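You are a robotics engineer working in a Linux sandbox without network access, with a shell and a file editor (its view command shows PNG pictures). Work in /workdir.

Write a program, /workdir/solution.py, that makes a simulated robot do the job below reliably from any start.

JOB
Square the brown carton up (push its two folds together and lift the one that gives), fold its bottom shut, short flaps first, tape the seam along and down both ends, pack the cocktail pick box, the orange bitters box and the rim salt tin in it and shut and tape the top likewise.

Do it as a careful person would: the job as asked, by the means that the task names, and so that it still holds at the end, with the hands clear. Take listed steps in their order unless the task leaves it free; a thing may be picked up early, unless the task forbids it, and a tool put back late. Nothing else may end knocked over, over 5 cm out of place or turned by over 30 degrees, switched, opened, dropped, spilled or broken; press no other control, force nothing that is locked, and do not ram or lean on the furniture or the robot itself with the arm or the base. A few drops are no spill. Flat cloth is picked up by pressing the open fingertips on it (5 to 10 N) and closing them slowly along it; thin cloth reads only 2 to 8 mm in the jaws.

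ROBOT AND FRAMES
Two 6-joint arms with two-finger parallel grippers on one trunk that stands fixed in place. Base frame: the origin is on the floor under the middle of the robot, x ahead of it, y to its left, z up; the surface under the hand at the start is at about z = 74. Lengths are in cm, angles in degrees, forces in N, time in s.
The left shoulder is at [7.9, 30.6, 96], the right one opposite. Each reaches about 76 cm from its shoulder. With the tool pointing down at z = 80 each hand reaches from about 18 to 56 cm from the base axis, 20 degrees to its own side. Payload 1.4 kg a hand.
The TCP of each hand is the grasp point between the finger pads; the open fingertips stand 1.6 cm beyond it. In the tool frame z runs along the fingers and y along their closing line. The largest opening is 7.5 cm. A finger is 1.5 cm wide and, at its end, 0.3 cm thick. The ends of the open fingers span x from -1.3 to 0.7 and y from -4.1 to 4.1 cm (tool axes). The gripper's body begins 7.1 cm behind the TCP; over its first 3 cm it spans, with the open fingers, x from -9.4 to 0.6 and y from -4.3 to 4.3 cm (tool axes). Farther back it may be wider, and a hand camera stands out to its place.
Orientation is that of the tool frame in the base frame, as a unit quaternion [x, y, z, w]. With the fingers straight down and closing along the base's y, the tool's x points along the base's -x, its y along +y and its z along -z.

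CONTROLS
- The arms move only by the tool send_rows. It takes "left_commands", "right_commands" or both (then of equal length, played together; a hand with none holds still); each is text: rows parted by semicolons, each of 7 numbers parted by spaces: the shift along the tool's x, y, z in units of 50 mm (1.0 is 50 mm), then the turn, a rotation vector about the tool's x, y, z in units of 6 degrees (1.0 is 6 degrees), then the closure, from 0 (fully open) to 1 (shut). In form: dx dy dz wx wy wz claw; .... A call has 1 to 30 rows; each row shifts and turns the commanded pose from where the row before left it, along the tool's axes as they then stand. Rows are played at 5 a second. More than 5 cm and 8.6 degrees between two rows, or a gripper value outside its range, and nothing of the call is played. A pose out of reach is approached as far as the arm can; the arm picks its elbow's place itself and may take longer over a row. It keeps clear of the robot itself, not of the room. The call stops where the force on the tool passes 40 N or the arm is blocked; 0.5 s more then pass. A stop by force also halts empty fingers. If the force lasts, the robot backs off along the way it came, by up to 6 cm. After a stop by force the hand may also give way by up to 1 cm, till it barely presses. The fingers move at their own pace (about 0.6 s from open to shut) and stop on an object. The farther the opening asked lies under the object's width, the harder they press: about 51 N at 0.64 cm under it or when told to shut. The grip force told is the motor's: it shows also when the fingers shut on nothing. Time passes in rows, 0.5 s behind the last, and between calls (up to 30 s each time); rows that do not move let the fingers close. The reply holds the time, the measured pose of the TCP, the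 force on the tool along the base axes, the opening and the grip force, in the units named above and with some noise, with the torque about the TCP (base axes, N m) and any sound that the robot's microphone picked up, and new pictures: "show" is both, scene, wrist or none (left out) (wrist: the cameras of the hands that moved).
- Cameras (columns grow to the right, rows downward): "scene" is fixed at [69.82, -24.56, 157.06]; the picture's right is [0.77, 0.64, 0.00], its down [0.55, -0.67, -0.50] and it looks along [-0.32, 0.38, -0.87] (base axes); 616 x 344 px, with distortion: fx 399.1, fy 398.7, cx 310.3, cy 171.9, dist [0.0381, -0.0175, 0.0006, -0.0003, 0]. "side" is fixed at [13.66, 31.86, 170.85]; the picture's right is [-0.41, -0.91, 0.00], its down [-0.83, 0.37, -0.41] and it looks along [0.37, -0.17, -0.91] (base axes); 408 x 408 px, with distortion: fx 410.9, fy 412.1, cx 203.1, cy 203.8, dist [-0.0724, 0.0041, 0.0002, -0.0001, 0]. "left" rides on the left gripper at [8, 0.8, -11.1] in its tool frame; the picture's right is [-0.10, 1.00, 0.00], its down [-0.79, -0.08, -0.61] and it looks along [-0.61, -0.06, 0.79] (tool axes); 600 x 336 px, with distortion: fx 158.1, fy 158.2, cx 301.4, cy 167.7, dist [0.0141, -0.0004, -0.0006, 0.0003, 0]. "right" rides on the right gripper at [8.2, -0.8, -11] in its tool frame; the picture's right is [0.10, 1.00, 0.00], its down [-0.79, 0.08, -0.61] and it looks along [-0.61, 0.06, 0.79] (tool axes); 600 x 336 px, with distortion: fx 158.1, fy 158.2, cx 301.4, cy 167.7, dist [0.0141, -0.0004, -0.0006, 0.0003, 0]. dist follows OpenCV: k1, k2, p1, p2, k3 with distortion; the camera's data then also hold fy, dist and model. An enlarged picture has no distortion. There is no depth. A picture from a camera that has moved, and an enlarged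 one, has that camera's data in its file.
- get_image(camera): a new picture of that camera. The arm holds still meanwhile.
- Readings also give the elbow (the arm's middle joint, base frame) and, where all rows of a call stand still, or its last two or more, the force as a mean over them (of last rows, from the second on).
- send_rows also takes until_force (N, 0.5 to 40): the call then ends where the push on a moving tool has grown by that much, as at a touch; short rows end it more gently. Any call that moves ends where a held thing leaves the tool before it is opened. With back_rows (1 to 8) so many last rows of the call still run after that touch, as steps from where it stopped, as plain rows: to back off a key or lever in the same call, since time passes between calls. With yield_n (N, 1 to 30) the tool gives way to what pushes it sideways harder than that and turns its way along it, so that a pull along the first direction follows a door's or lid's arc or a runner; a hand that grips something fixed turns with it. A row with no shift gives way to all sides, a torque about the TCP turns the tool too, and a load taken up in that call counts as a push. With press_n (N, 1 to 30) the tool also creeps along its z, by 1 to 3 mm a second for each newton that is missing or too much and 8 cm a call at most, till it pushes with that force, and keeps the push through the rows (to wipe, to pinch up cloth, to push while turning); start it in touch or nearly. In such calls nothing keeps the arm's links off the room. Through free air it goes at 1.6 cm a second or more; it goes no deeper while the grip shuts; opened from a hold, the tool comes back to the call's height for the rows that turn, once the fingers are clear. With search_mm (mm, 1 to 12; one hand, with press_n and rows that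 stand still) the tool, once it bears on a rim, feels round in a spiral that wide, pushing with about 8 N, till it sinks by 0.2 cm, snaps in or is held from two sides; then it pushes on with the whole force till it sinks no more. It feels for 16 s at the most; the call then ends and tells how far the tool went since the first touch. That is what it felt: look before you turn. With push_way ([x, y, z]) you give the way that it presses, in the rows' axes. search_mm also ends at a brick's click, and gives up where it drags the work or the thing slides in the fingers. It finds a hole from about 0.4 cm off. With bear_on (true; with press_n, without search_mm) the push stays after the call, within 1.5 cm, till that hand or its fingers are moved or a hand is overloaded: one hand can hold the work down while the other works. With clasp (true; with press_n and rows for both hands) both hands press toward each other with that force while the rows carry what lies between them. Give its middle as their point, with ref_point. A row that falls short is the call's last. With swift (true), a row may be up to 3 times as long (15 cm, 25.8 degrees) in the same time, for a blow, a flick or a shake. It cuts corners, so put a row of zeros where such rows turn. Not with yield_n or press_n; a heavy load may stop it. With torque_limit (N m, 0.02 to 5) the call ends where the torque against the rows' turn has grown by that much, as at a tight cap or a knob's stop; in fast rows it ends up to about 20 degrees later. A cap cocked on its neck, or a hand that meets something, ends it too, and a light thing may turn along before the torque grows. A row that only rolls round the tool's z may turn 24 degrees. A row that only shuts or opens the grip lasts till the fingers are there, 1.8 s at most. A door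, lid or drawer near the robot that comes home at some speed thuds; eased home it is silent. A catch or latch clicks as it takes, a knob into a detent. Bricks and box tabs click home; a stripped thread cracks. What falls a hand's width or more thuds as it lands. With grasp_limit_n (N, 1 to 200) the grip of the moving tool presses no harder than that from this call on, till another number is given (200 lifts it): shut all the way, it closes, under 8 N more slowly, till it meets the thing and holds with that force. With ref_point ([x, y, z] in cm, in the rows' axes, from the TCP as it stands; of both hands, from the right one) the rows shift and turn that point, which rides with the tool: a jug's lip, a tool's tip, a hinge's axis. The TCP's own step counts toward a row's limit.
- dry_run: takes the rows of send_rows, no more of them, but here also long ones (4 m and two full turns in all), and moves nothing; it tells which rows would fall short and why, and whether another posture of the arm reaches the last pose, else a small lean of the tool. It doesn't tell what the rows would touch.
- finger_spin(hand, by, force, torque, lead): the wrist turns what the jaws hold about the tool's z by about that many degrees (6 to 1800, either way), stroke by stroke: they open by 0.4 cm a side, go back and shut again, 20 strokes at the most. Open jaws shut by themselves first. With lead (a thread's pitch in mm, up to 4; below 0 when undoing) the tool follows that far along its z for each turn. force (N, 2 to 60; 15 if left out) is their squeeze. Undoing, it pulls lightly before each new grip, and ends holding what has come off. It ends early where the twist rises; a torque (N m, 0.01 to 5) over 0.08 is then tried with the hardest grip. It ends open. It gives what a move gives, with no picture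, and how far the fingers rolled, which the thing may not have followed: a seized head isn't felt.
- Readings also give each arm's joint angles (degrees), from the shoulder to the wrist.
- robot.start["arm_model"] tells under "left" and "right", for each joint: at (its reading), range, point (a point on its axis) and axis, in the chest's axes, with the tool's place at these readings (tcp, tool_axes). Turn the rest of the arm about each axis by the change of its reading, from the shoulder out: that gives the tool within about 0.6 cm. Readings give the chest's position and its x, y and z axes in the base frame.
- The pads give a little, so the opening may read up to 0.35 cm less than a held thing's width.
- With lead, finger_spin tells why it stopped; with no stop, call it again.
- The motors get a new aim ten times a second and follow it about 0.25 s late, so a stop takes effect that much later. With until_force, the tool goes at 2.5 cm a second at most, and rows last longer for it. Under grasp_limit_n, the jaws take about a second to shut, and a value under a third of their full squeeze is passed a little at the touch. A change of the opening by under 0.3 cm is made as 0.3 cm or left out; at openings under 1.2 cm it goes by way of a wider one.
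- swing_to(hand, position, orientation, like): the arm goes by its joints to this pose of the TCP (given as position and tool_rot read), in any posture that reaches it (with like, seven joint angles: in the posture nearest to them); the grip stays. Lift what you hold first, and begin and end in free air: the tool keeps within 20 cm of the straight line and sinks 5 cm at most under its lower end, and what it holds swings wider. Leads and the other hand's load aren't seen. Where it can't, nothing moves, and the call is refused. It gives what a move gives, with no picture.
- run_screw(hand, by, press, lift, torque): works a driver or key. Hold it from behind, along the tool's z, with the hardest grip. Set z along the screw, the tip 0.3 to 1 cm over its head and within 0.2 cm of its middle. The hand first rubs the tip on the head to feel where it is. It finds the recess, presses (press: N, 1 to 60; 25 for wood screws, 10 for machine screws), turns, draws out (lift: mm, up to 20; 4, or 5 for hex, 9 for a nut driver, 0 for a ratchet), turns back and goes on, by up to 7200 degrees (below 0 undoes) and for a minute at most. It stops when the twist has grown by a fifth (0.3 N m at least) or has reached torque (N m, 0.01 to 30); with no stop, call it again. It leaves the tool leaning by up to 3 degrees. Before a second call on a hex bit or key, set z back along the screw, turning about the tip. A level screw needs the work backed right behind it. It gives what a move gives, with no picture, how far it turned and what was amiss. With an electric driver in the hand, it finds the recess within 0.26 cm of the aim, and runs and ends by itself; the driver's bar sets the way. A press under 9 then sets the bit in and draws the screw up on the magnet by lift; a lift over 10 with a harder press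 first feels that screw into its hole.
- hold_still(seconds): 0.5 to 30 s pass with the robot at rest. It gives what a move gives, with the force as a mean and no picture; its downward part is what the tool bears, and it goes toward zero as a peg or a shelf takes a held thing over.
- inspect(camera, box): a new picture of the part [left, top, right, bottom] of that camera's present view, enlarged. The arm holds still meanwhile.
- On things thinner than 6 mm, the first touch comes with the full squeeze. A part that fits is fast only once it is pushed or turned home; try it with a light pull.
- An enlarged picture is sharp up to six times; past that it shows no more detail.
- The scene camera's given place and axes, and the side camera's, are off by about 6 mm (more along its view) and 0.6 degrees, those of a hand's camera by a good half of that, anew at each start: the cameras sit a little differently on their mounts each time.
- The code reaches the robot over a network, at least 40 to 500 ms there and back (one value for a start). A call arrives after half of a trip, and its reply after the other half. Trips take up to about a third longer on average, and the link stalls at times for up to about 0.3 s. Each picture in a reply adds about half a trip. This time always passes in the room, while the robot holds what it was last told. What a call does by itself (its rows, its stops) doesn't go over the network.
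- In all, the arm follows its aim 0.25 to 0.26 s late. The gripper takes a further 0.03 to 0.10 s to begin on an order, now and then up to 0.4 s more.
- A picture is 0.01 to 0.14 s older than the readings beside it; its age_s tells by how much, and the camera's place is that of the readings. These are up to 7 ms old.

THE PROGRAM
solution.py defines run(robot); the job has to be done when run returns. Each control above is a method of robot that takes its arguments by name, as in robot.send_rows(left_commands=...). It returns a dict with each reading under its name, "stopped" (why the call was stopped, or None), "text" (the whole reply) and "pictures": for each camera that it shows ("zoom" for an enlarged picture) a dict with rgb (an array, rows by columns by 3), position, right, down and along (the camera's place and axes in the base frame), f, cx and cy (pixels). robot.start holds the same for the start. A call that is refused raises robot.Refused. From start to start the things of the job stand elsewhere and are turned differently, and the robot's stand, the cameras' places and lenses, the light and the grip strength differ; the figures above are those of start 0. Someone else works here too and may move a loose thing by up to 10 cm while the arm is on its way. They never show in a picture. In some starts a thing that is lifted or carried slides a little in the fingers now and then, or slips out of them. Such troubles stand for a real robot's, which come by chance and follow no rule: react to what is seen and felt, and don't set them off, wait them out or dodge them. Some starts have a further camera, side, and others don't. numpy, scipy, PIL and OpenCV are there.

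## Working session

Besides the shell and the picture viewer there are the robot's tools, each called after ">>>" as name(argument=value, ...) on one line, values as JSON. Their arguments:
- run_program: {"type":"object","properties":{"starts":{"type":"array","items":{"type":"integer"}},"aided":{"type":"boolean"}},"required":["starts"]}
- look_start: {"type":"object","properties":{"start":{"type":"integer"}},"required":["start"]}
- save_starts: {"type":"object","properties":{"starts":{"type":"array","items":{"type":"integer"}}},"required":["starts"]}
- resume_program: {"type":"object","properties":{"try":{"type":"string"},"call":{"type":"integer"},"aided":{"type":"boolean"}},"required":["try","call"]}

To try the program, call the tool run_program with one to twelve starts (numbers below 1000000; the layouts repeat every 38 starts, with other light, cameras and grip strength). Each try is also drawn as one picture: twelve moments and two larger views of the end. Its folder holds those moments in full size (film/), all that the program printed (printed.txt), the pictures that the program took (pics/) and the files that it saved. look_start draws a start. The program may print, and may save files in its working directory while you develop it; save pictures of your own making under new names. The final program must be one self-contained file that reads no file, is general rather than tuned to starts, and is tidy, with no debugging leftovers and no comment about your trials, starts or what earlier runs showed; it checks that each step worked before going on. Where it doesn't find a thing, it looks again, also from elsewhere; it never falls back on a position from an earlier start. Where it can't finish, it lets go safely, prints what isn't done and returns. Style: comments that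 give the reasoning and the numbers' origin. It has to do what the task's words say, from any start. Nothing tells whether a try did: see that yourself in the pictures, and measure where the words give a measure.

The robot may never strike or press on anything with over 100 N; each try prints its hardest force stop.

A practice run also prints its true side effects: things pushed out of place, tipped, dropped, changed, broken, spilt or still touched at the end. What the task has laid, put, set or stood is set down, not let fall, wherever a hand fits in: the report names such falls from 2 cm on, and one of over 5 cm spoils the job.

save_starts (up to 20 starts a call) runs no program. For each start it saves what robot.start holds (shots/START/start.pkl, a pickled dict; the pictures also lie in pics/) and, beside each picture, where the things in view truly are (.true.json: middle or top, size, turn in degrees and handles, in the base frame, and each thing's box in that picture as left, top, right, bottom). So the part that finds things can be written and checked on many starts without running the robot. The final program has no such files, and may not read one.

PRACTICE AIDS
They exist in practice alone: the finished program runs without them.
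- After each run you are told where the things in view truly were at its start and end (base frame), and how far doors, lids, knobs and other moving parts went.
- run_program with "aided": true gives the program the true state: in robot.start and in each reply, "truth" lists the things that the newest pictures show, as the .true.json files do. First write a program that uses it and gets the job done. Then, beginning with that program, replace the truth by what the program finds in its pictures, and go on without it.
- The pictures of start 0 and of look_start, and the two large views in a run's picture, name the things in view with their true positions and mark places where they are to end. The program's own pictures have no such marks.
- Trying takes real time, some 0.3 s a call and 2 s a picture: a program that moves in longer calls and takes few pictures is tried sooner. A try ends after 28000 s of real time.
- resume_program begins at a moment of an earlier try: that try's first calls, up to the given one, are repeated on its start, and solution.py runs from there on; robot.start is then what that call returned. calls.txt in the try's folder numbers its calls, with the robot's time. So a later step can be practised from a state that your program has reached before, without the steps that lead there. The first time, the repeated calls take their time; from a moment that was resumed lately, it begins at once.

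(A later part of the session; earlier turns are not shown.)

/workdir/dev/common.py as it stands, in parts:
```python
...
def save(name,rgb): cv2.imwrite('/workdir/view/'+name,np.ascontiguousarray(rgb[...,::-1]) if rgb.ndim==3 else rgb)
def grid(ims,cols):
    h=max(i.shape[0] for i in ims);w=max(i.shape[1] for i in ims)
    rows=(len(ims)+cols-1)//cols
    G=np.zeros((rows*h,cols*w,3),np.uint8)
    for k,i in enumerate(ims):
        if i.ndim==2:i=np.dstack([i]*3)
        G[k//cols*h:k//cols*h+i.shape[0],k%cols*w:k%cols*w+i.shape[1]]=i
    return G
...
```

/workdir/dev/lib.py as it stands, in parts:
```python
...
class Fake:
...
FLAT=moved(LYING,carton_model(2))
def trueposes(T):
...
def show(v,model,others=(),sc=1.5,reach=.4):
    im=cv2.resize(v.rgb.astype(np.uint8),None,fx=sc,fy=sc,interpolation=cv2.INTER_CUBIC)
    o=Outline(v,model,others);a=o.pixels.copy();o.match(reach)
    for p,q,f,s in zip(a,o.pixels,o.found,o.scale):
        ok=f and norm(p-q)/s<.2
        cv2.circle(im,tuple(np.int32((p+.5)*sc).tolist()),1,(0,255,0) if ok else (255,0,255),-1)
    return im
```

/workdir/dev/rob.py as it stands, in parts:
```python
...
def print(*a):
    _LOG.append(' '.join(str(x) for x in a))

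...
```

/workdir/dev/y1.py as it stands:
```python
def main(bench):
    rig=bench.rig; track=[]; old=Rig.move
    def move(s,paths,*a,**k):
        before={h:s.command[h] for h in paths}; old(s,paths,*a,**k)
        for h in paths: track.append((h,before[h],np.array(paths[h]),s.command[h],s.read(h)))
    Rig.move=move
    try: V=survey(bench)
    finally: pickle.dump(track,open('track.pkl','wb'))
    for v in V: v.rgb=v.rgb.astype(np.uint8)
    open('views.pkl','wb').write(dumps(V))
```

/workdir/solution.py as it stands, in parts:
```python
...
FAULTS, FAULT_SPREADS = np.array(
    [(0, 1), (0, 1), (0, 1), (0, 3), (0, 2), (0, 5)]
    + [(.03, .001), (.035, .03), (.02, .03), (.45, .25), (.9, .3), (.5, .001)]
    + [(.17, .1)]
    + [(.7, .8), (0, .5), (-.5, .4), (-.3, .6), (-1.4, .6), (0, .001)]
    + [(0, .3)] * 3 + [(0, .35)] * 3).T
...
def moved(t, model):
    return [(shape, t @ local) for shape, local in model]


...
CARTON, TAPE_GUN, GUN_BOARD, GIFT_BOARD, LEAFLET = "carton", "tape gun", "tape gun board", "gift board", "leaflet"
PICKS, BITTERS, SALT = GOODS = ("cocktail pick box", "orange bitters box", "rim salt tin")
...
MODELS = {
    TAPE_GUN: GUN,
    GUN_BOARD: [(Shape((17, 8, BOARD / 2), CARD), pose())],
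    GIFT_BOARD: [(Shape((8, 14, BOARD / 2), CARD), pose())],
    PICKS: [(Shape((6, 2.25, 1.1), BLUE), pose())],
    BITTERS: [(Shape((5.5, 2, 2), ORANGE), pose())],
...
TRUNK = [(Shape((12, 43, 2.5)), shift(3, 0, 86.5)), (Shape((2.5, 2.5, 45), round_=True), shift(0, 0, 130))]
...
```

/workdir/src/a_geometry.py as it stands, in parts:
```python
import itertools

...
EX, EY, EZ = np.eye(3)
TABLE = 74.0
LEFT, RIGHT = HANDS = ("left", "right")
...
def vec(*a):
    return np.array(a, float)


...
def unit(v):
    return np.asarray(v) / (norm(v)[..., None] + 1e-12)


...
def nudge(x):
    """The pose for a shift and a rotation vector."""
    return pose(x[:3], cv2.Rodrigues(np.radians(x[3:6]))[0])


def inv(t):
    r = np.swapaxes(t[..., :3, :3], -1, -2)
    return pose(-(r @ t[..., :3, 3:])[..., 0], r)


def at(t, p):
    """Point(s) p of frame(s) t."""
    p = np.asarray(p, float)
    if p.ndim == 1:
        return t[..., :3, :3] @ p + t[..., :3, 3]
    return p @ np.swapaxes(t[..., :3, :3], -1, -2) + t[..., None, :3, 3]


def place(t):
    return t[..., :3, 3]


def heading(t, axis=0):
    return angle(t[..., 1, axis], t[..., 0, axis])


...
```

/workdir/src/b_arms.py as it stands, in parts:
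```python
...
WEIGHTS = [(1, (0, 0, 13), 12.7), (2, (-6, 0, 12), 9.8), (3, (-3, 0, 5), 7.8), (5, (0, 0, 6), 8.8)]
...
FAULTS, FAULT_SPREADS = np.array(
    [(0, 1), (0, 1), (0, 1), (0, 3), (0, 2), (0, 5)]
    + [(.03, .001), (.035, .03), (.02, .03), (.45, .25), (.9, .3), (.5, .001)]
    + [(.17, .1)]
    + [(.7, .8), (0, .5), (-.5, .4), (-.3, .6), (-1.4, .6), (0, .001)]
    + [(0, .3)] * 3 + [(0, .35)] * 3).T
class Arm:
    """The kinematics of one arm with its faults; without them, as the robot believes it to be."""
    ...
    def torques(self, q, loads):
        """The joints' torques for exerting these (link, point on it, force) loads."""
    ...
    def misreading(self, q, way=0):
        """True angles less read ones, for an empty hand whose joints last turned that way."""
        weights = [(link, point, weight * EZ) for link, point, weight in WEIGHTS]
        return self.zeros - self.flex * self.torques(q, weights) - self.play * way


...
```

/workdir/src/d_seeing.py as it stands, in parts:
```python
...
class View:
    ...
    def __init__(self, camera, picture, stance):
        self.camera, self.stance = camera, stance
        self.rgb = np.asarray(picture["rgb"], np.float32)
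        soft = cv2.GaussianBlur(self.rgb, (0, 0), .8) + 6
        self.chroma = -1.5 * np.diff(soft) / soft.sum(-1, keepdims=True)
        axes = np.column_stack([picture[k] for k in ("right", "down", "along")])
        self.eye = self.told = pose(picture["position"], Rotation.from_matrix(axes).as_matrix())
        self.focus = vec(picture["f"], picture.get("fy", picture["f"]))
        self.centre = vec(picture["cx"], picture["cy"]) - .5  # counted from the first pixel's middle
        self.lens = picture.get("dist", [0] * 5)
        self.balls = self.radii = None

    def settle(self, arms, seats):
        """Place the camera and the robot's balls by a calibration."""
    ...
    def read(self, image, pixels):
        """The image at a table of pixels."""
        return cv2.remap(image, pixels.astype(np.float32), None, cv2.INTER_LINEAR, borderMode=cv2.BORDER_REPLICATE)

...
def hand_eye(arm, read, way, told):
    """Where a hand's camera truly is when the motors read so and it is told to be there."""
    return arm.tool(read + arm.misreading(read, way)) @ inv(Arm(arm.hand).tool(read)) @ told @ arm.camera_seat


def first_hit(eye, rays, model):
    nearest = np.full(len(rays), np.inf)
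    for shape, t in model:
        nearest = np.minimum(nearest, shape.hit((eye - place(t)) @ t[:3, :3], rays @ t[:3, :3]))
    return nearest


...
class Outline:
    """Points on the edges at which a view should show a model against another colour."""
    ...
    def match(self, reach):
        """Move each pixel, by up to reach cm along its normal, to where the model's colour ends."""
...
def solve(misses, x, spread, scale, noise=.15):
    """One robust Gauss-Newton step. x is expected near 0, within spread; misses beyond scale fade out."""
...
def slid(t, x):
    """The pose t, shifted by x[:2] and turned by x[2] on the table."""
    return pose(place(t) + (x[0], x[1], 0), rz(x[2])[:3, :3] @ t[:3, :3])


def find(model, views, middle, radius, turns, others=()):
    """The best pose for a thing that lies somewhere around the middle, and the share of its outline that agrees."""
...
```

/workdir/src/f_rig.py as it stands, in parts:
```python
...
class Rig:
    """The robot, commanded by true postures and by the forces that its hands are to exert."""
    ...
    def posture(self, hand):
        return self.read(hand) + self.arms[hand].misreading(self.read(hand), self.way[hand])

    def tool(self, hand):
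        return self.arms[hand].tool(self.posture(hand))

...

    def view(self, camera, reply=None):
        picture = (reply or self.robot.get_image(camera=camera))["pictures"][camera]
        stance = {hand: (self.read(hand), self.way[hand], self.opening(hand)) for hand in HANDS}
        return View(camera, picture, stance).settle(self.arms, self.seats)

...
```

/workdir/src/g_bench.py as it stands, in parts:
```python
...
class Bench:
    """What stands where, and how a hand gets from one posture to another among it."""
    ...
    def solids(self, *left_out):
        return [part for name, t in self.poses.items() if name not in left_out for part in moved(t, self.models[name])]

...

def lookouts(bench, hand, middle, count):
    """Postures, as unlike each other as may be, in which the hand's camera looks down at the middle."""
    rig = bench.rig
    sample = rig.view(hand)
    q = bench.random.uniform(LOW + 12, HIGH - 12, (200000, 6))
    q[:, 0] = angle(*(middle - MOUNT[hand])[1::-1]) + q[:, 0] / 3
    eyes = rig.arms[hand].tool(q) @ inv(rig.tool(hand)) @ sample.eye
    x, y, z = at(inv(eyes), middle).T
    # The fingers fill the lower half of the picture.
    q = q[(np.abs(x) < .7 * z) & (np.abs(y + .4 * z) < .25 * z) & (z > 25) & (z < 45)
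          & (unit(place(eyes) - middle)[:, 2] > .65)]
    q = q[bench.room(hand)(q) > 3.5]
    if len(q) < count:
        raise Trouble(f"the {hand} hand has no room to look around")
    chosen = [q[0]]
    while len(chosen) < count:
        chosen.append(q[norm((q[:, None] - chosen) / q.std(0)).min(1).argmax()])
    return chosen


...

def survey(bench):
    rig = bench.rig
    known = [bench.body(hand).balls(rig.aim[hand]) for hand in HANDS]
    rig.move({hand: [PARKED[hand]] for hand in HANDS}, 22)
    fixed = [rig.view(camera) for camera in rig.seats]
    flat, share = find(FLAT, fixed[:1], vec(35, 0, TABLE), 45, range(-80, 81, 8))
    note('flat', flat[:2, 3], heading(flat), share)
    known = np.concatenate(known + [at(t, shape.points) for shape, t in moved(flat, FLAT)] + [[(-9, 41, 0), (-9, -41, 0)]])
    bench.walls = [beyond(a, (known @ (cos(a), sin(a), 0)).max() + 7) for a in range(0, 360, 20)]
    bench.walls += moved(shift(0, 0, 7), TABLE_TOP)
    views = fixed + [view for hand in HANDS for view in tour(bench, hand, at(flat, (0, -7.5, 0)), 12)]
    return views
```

>>> run_program(starts=[0,16,9], aided=true)

```text
start 0: the program ran to its end; ended at 124 s after 56 calls; force stops 0; side effects: none; picture: runs/037_start0/film.png
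truly, at the start (base frame, cm): brown carton middle [41.3, 12.3, 74.2], turned -105.0 degrees; cocktail pick box middle [41.1, 44.8, 76.0], turned -141.0 degrees; brown carton inside top [37.0, 13.5, 81.8], turned -105.0 degrees; orange bitters box middle [46.7, 37.8, 76.9], turned -141.0 degrees; rim salt tin middle [35.3, 52.0, 76.8], turned -141.0 degrees; brown carton back bottom flap middle [28.8, 0.1, 75.1], turned to 0.0 degrees (shut 90.0, open 0.0); brown carton back wall middle [37.4, -2.2, 75.1], turned to 178.0 degrees (shut 90.0, open 0.0); gift board middle [40.8, 45.2, 74.4], turned -141.0 degrees; brown carton front bottom flap middle [32.7, 14.6, 74.2], turned to 0.0 degrees (shut 90.0, open 0.0); brown carton back top flap middle [46.0, -4.5, 75.1], turned to 0.0 degrees (shut 90.0, open 0.0); brown carton left bottom flap middle [33.9, 17.4, 74.8], turned to 0.0 degrees (shut 90.0, open 0.0); brown carton left wall middle [42.1, 15.2, 74.8], turned to 2.0 degrees (shut 90.0, open 0.0); brown carton front top flap middle [49.9, 10.0, 74.2], turned to 0.0 degrees (shut 90.0, open 0.0); brown carton left top flap middle [50.3, 13.0, 74.8], turned to 0.0 degrees (shut 90.0, open 0.0); red tape gun middle [45.7, -29.5, 77.8], turned -17.0 degrees; tape gun board middle [46.1, -29.9, 74.4], turned -107.0 degrees
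truly, at the end (base frame, cm): brown carton middle [41.3, 12.3, 74.2], turned -105.0 degrees; cocktail pick box middle [41.1, 44.8, 76.0], turned -141.0 degrees; brown carton inside top [37.0, 13.5, 81.8], turned -105.0 degrees; orange bitters box middle [46.7, 37.8, 76.9], turned -141.0 degrees; rim salt tin middle [35.3, 52.0, 76.8], turned -141.0 degrees
truly, parts that move: brown carton back bottom flap turns from 90 (shut) to 0 (open) degrees: 0 at the start, 0 to 0 on the way, 0 at the end; brown carton back wall turns from 90 (shut) to 0 (open) degrees: 178 at the start, 178 to 178 on the way, 178 at the end; brown carton front bottom flap turns from 90 (shut) to 0 (open) degrees: 0 at the start, 0 to 0 on the way, 0 at the end; brown carton back top flap turns from 90 (shut) to 0 (open) degrees: 0 at the start, 0 to 0 on the way, 0 at the end; brown carton left bottom flap turns from 90 (shut) to 0 (open) degrees: 0 at the start, 0 to 0 on the way, 0 at the end; brown carton left wall turns from 90 (shut) to 0 (open) degrees: 2 at the start, 2 to 2 on the way, 2 at the end; brown carton front top flap turns from 90 (shut) to 0 (open) degrees: 0 at the start, 0 to 0 on the way, 0 at the end; brown carton left top flap turns from 90 (shut) to 0 (open) degrees: 0 at the start, 0 to 0 on the way, 0 at the end

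start 16: the program ran to its end; ended at 152 s after 62 calls; force stops 0; side effects: none; picture: runs/037_start16/film.png
truly, at the start (base frame, cm): brown carton middle [31.0, 29.6, 74.2], turned -60.0 degrees; cocktail pick box middle [8.4, 53.8, 76.0], turned -136.0 degrees; brown carton inside top [27.1, 27.4, 81.8], turned -60.0 degrees; orange bitters box middle [14.6, 47.3, 76.9], turned -136.0 degrees; rim salt tin middle [2.0, 60.5, 76.8], turned -136.0 degrees; gift board middle [8.1, 54.2, 74.4], turned -136.0 degrees; brown carton left wall middle [29.5, 32.2, 74.8], turned to 2.0 degrees (shut 90.0, open 0.0); brown carton left bottom flap middle [22.1, 28.0, 74.8], turned to 0.0 degrees (shut 90.0, open 0.0); brown carton left top flap middle [36.9, 36.4, 74.8], turned to 0.0 degrees (shut 90.0, open 0.0); brown carton front bottom flap middle [23.3, 25.2, 74.2], turned to 0.0 degrees (shut 90.0, open 0.0); brown carton front top flap middle [38.7, 34.0, 74.2], turned to 0.0 degrees (shut 90.0, open 0.0)
truly, at the end (base frame, cm): cocktail pick box middle [8.4, 53.8, 76.0], turned -136.0 degrees; brown carton inside top [27.1, 27.4, 81.8], turned -60.0 degrees; orange bitters box middle [14.6, 47.3, 76.9], turned -136.0 degrees; rim salt tin middle [2.0, 60.5, 76.8], turned -136.0 degrees
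truly, parts that move: brown carton left wall turns from 90 (shut) to 0 (open) degrees: 2 at the start, 2 to 2 on the way, 2 at the end; brown carton left bottom flap turns from 90 (shut) to 0 (open) degrees: 0 at the start, 0 to 0 on the way, 0 at the end; brown carton left top flap turns from 90 (shut) to 0 (open) degrees: 0 at the start, 0 to 0 on the way, 0 at the end; brown carton front bottom flap turns from 90 (shut) to 0 (open) degrees: 0 at the start, 0 to 0 on the way, 0 at the end; brown carton front top flap turns from 90 (shut) to 0 (open) degrees: 0 at the start, 0 to 0 on the way, 0 at the end; brown carton back bottom flap turns from 90 (shut) to 0 (open) degrees: 0 at the start, 0 to 0 on the way, 0 at the end; brown carton right bottom flap turns from 90 (shut) to 0 (open) degrees: -0 at the start, -0 to -0 on the way, -0 at the end; brown carton back wall turns from 90 (shut) to 0 (open) degrees: 178 at the start, 178 to 178 on the way, 178 at the end

start 9: the program ran to its end; ended at 121 s after 58 calls; force stops 0; side effects: none; picture: runs/037_start9/film.png
truly, at the start (base frame, cm): brown carton middle [26.5, -16.3, 74.2], turned -139.0 degrees; cocktail pick box middle [48.6, -1.2, 76.0], turned 33.0 degrees; brown carton inside top [23.6, -13.0, 81.8], turned -139.0 degrees; orange bitters box middle [43.7, 6.4, 76.9], turned 33.0 degrees; rim salt tin middle [53.7, -9.0, 76.8], turned 33.0 degrees; brown carton front top flap middle [32.4, -23.0, 74.2], turned to 0.0 degrees (shut 90.0, open 0.0); brown carton left top flap middle [34.4, -20.7, 74.8], turned to 0.0 degrees (shut 90.0, open 0.0); brown carton back top flap middle [21.2, -32.9, 75.1], turned to 0.0 degrees (shut 90.0, open 0.0); brown carton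 left wall middle [28.8, -14.3, 74.8], turned to 2.0 degrees (shut 90.0, open 0.0); brown carton left bottom flap middle [23.1, -8.0, 74.8], turned to 0.0 degrees (shut 90.0, open 0.0); brown carton back wall middle [15.3, -26.3, 75.1], turned to 178.0 degrees (shut 90.0, open 0.0); brown carton front bottom flap middle [20.6, -9.7, 74.2], turned to 0.0 degrees (shut 90.0, open 0.0); brown carton back bottom flap middle [9.4, -19.6, 75.1], turned to 0.0 degrees (shut 90.0, open 0.0); gift board middle [48.9, -1.6, 74.4], turned 33.0 degrees; carton leaflet middle [50.1, -49.7, 87.3], turned -142.0 degrees
truly, at the end (base frame, cm): brown carton middle [26.5, -16.3, 74.2], turned -139.0 degrees; cocktail pick box middle [48.6, -1.2, 76.0], turned 33.0 degrees; brown carton inside top [23.6, -13.0, 81.8], turned -139.0 degrees; orange bitters box middle [43.7, 6.4, 76.9], turned 33.0 degrees; rim salt tin middle [53.7, -9.0, 76.8], turned 33.0 degrees
truly, parts that move: brown carton front top flap turns from 90 (shut) to 0 (open) degrees: 0 at the start, 0 to 0 on the way, 0 at the end; brown carton left top flap turns from 90 (shut) to 0 (open) degrees: 0 at the start, 0 to 0 on the way, 0 at the end; brown carton back top flap turns from 90 (shut) to 0 (open) degrees: 0 at the start, 0 to 0 on the way, 0 at the end; brown carton left wall turns from 90 (shut) to 0 (open) degrees: 2 at the start, 2 to 2 on the way, 2 at the end; brown carton left bottom flap turns from 90 (shut) to 0 (open) degrees: 0 at the start, 0 to 0 on the way, 0 at the end; brown carton back wall turns from 90 (shut) to 0 (open) degrees: 178 at the start, 178 to 178 on the way, 178 at the end; brown carton front bottom flap turns from 90 (shut) to 0 (open) degrees: 0 at the start, 0 to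 0 on the way, 0 at the end; brown carton back bottom flap turns from 90 (shut) to 0 (open) degrees: 0 at the start, 0 to 0 on the way, 0 at the end
```

```bash
cd /workdir/dev; cat >> lib.py <<'E'
class _U(pickle.Unpickler):
    def persistent_load(s,k): return globals().get(k)
def load(f): return _U(open(sorted(glob.glob('/workdir/runs/'+f))[-1],'rb')).load()
def views(run):
    V=load(run+'/views.pkl')
    for v in V: v.rgb=v.rgb.astype(np.float32)
    return V
E
cat > t3.py <<'E'
from lib import *
ims=[]
for n in (0,16,9):
    print(open(f'/workdir/runs/037_start{n}/log.txt').read().strip())
    tr=load(f'037_start{n}/track.pkl')
    for h in HANDS:
        R=[]
        for hh,b,p,c,r in tr:
            if hh!=h: continue
            A=Arm(h,FAULTS);prev=b if len(p)<3 else p[-3]-A.misreading(p[-3])
            g=A.torques(c,[(l,pt,w*EZ) for l,pt,w in WEIGHTS])
            R.append((r-c,np.tanh((c-prev)/2),g,place(Arm(h).tool(r))-place(Arm(h).tool(c))))
        e,w,g,d=[np.array(x) for x in zip(*R)]
        C=[];res=[]
        for j in range(6):
            M=np.column_stack([w[:,j],g[:,j]*(np.abs(g[:,j]).max()>.3),np.ones(len(e))]);c=np.linalg.lstsq(M,e[:,j],rcond=None)[0];C.append(c);res.append((e[:,j]-M@c).std())
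        C=np.array(C);print(n,h,'fric',C[:,0],'grav',C[:,1],'const',C[:,2],'res',np.array(res),'tcp',d.mean(0),d.std(0))
    V=views(f'037_start{n}')
    ims+=[V[i].rgb.astype(np.uint8) for i in (0,5,20)]
save('p.png',grid(ims,3))
E
python3 t3.py
```

```text
3 flat [42.  12.1] -15.29 0.74
0 left fric [-0.14 -0.19 -0.19 -0.58 -0.45 -0.43] grav [ 0.   -0.02  0.39  0.43  0.58  0.  ] const [-0.07 -0.33  2.52  0.29  0.14 -0.27] res [0.44 0.44 0.42 0.58 0.44 0.39] tcp [-0.06  0.02 -0.02] [0.08 0.09 0.17]
0 right fric [ 0.01 -0.02 -0.19 -0.22 -0.04 -0.15] grav [-1.16  0.03 -0.13 -0.25 -0.43  0.  ] const [-0.23  0.02 -0.68 -0.18  0.02  0.01] res [0.63 0.32 0.52 0.44 0.67 0.22] tcp [-0.03 -0.04  0.02] [0.07 0.13 0.16]
3 flat [13.6  9.2] -48.06 0.26
16 left fric [-0.02 -0.09 -0.07 -0.38 -0.09 -0.33] grav [ 0.    0.   -0.01  0.45 -1.23  0.  ] const [ 0.14 -0.08 -0.08  0.47 -0.02  0.05] res [0.53 0.21 0.22 0.28 0.46 0.44] tcp [ 0.06  0.04 -0.  ] [0.11 0.12 0.1 ]
16 right fric [ 0.2   0.01 -0.01 -0.14 -0.56 -0.18] grav [ 0.    0.06 -0.14 -0.23  0.31  0.  ] const [-0.11  0.21 -0.9   0.01  0.05  0.04] res [0.63 0.17 0.26 0.18 0.54 0.32] tcp [ 0.01 -0.03  0.06] [0.06 0.08 0.11]
3 flat [ 26.8 -15.4] -47.93 0.67
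9 left fric [-0.25 -0.38 -0.1  -0.6  -0.09 -0.21] grav [ 0.   -0.06  0.21  0.57 -0.29  0.  ] const [-0.33 -0.45  1.02  0.48  0.57 -0.17] res [0.56 0.19 0.45 0.33 0.68 0.34] tcp [ 0.01 -0.07 -0.02] [0.09 0.07 0.06]
9 right fric [-0.13 -0.07 -0.03 -0.31 -0.19 -0.21] grav [ 0.   -0.05 -0.12 -0.02  0.18  0.  ] const [ 0.15 -0.12 -0.69  0.08 -0.17 -0.03] res [0.37 0.32 0.31 0.24 0.38 0.28] tcp [-0.01  0.   -0.05] [0.16 0.09 0.1 ]
```

View /workdir/view/p.png

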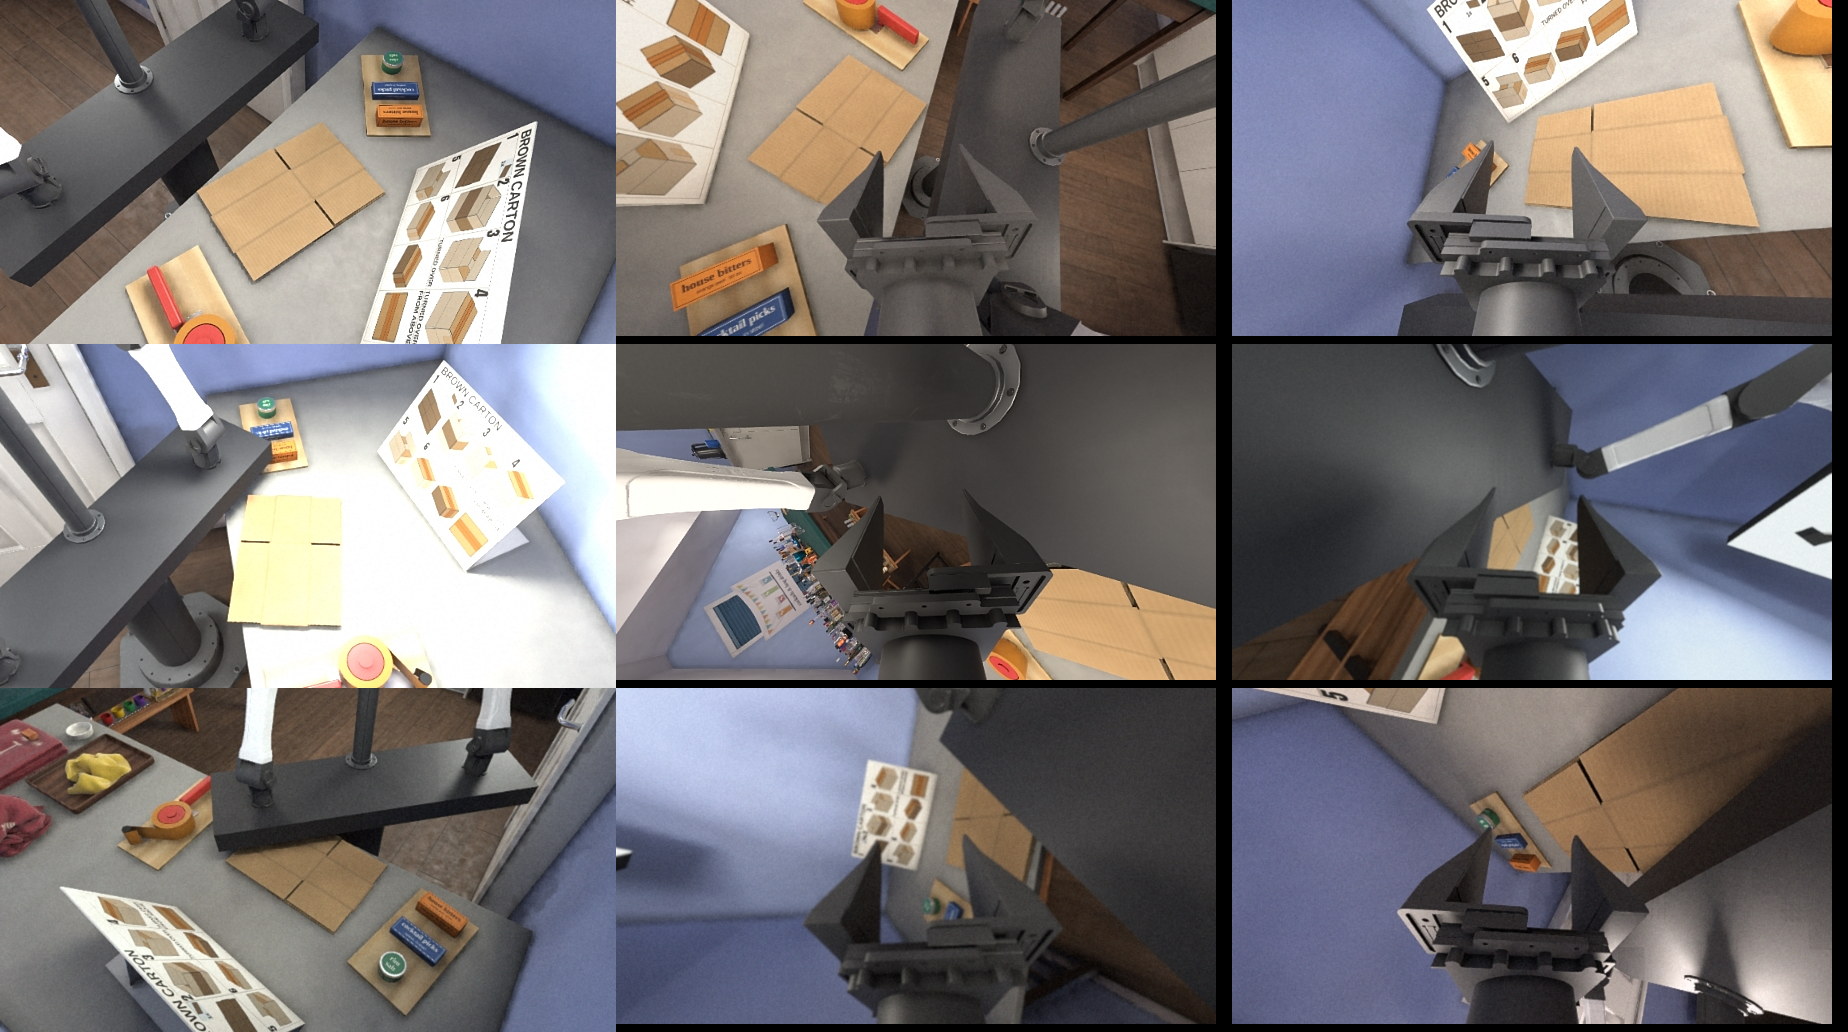

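```bash
cd /workdir
python3 - <<'E'
s=open('src/d_seeing.py').read()
s=s.replace('''        soft = cv2.GaussianBlur(self.rgb, (0, 0), .8) + 6
''','''        # Where the red is burnt out, it is restored as for brown: as far over green as that is over blue.
        red, green, blue = self.rgb.transpose(2, 0, 1)
        red += np.clip((red - 240) / 10, 0, 1) * np.maximum(2 * green - blue - red, 0)
        soft = cv2.GaussianBlur(self.rgb, (0, 0), .8) + 6
''').replace('self.rgb = np.asarray(picture["rgb"], np.float32)','self.rgb = np.array(picture["rgb"], np.float32)')
open('src/d_seeing.py','w').write(s)
s=open('src/g_bench.py').read()
a=s.index('def lookouts');open('src/g_bench.py','w').write(s[:a].rstrip()+'\n')
s='\n\n# ---------------------------------------------------------------- the survey\n\n'+s[a:]
s=s.replace('''    q = q[(np.abs(x) < .7 * z) & (np.abs(y + .4 * z) < .25 * z) & (z > 25) & (z < 45)
          & (unit(place(eyes) - middle)[:, 2] > .65)]
''','''    aimed = (np.abs(x) < .7 * z) & (np.abs(y + .45 * z) < .22 * z) & (z > 23) & (z < 45)
    sights = place(eyes) - middle
    q = q[aimed & (unit(sights)[:, 2] > .65) & (first_hit(middle - 3 * EX, sights + 3 * EX, TRUNK) > 1)]
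''')
a=s.index('def survey')
s=s[:a]+'''def aligned(view, flat):
    """The flat carton's outline in a view whose camera may be several degrees off; None if it does not show."""
    seeming, _ = find(FLAT, [view], place(flat), 8, heading(flat) + np.arange(-12, 13, 6))
    view.eye = flat @ inv(seeming) @ view.eye
    view.balls = at(flat @ inv(seeming), view.balls)
    model = moved(flat, FLAT)
    for reach in (1.5, .8, .4, .3):
        outline = Outline(view, model).match(reach)
        x = solve(lambda x: outline.misses(model, view.eye @ nudge(x)), np.zeros(6), (2, 2, 2, 4, 4, 4), reach / 2)
        view.balls = at(view.eye @ nudge(x) @ inv(view.eye), view.balls)
        view.eye = view.eye @ nudge(x)
    agreed = (np.abs(outline.misses(model)) < .2).sum()
    return outline if agreed > max(50, .65 * len(outline.part)) else None


def adjust(bench, outlines, names, scales):
    """Fit the arms' faults, the fixed cameras' seats and the named things' places to the outlines."""
    rig, poses = bench.rig, [bench.poses[name] for name in names]
    cameras = list(HANDS) + list(rig.seats)
    x = [rig.arms[hand].faults - FAULTS for hand in HANDS] + list(rig.seats.values()) + [np.zeros(3 * len(names))]
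    cuts = np.cumsum([len(part) for part in x])[:-1]
    spread = np.concatenate(2 * [FAULT_SPREADS] + len(rig.seats) * [(.6, .6, 1, .6, .6, .6)] + len(names) * [(3, 3, 10)])

    @functools.cache
    def model(slides):
        return [part for name, t, slide in zip(names, poses, np.reshape(slides, (-1, 3)))
                for part in moved(slid(t, slide), bench.models[name])]

    @functools.cache
    def seen_by(camera, faults, slides):
        mine = [outline for outline in outlines if outline.view.camera == camera]
        if not mine:
            return []
        told = np.array([outline.view.told for outline in mine])
        if camera in HANDS:
            read, way = np.array([outline.view.stance[camera][:2] for outline in mine]).transpose(1, 0, 2)
            eyes = hand_eye(Arm(camera, FAULTS + faults), read, way, told)
        else:
            eyes = told @ nudge(faults)
        return np.concatenate([outline.misses(model(slides), eye) for outline, eye in zip(mine, eyes)])

    def misses(x):
        *faults, slides = map(tuple, np.split(x, cuts))
        return np.concatenate([seen_by(camera, mine, slides) for camera, mine in zip(cameras, faults)])

    x = np.concatenate(x)
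    for scale in scales:
        x = solve(misses, x, spread, scale, noise=.7)  # neighbouring points err alike, so each counts for little
    left, right, *seats, slides = np.split(x, cuts)
    rig.recalibrate({LEFT: FAULTS + left, RIGHT: FAULTS + right}, dict(zip(rig.seats, seats)))
    bench.poses.update({name: slid(t, slide) for name, t, slide in zip(names, poses, slides.reshape(-1, 3))})


def refine(bench, views, reaches):
    names = list(bench.poses)
    for reach in reaches:
        outlines = [Outline(view.settle(bench.rig.arms, bench.rig.seats), bench.solids()).match(reach) for view in views]
        adjust(bench, outlines, names, [reach / 2])
    for view in views:
        view.settle(bench.rig.arms, bench.rig.seats)


'''+s[a:]
open('src/h_survey.py','w').write(s)
s=open('src/a_geometry.py').read().replace('import itertools','import functools\nimport itertools');open('src/a_geometry.py','w').write(s)
s=open('src/f_rig.py').read().replace('''    def view(self''','''    def recalibrate(self, faults, seats):
        self.arms, self.seats = {hand: Arm(hand, faults[hand]) for hand in HANDS}, seats
        self.aim = {hand: self.posture(hand) for hand in HANDS}

    def view(self''');open('src/f_rig.py','w').write(s)
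E
dev/B y1.py; cd dev; cat > t4.py <<'E'
from lib import *
def note(*a): print(*a)
def calibrated(run,verbose=True):
    n=int(run.split('start')[1]);V=views(run);calls,T=load(run+'/calls.pkl');P=trueposes(T)
    bench=Bench(Rig(Fake(n%38)));rig=bench.rig;t0=time.time();rig.seats={v.camera:np.zeros(6) for v in V if v.camera not in HANDS}
    flat,share=find(FLAT,V[:1],vec(35,0,TABLE),45,range(-80,81,8))
    bench.poses[CARTON],bench.models[CARTON]=flat,FLAT
    O=[aligned(v,flat) for v in V];print(run,''.join(v.camera[0] if o else '.' for v,o in zip(V,O)),'%.1f s'%(time.time()-t0),end=' ')
    adjust(bench,[o for o in O if o],[CARTON],(3,1,.3));refine(bench,V,(1,.4));print('%.1f'%(time.time()-t0))
    mid=at(bench.poses[CARTON],(0,-7.5,0))
    for name,z,turns in [(TAPE_GUN,77.8,range(0,360,10)),(PICKS,76,range(0,180,12)),(BITTERS,76.9,range(0,180,12)),(SALT,76.8,[0]),(GUN_BOARD,74.45,range(0,180,8)),(GIFT_BOARD,74.45,range(0,180,8))]:
        bench.poses[name],share=find(MODELS[name],V[::2],vec(*mid[:2],z),62,turns,bench.solids());print('%.2f'%share,end=' ')
    print('%.1f'%(time.time()-t0),end=' ');refine(bench,V,(.8,.4,.3));print('%.1f'%(time.time()-t0))
    print('  ',*['%s %.1f'%((place(bench.poses[k])-place(P[k]))[:2].round(1),(heading(bench.poses[k])-heading(P[k])+90)%180-90) for k in P])
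    M=bench.solids();O=[Outline(v,M).match(.5) for v in V];print('  ',*['%d'%(148*np.median(np.abs(o.misses(M)))) if o.found.any() else '-' for o in O])
    if verbose:
        for h in HANDS: print('  ',rig.arms[h].faults)
    return bench,V,T
if __name__=='__main__':
    for run in sys.argv[1:]: bench,V,T=calibrated(run)
    save('p.png',grid([show(V[i],bench.solids(),sc=1) for i in (0,1,5,9,15,20)],3))
E
python3 t4.py 037_start0
```

```text
037_start0 sslllllllllll.rrrr.rrrrrr. 4.8 s 5.6
0.37 0.78 0.63 0.43 0.65 0.60 12.9 14.6
   [-0.2 -0.2] -0.1 [ 1.8 -3.3] 57.9 [-0.2 -0.5] -0.9 [-0.2 -0. ] 0.2 [-0.2 -0.2] 0.3 [-0.2 -0.1] 0.1 [-0.3 -0.4] -42.3
   8 8 16 8 6 8 10 12 12 12 5 10 15 10 14 28 7 8 11 8 13 12 15 11 12 16
   [ 0.43  0.36  0.51  2.89 -0.81 -3.86  0.03  0.02  0.02  0.48  0.93  0.5   0.17  0.79  0.01 -0.28 -0.09 -1.53  0.   -0.18  0.17 -0.52  0.    0.02  0.06]
   [-0.32  0.34 -0.22  4.01  0.73 -6.36  0.03  0.03  0.01  0.58  0.92  0.5   0.17  1.19 -0.05 -0.45 -0.38 -1.03 -0.   -0.13  0.25  0.07 -0.16  0.21  0.17]
```

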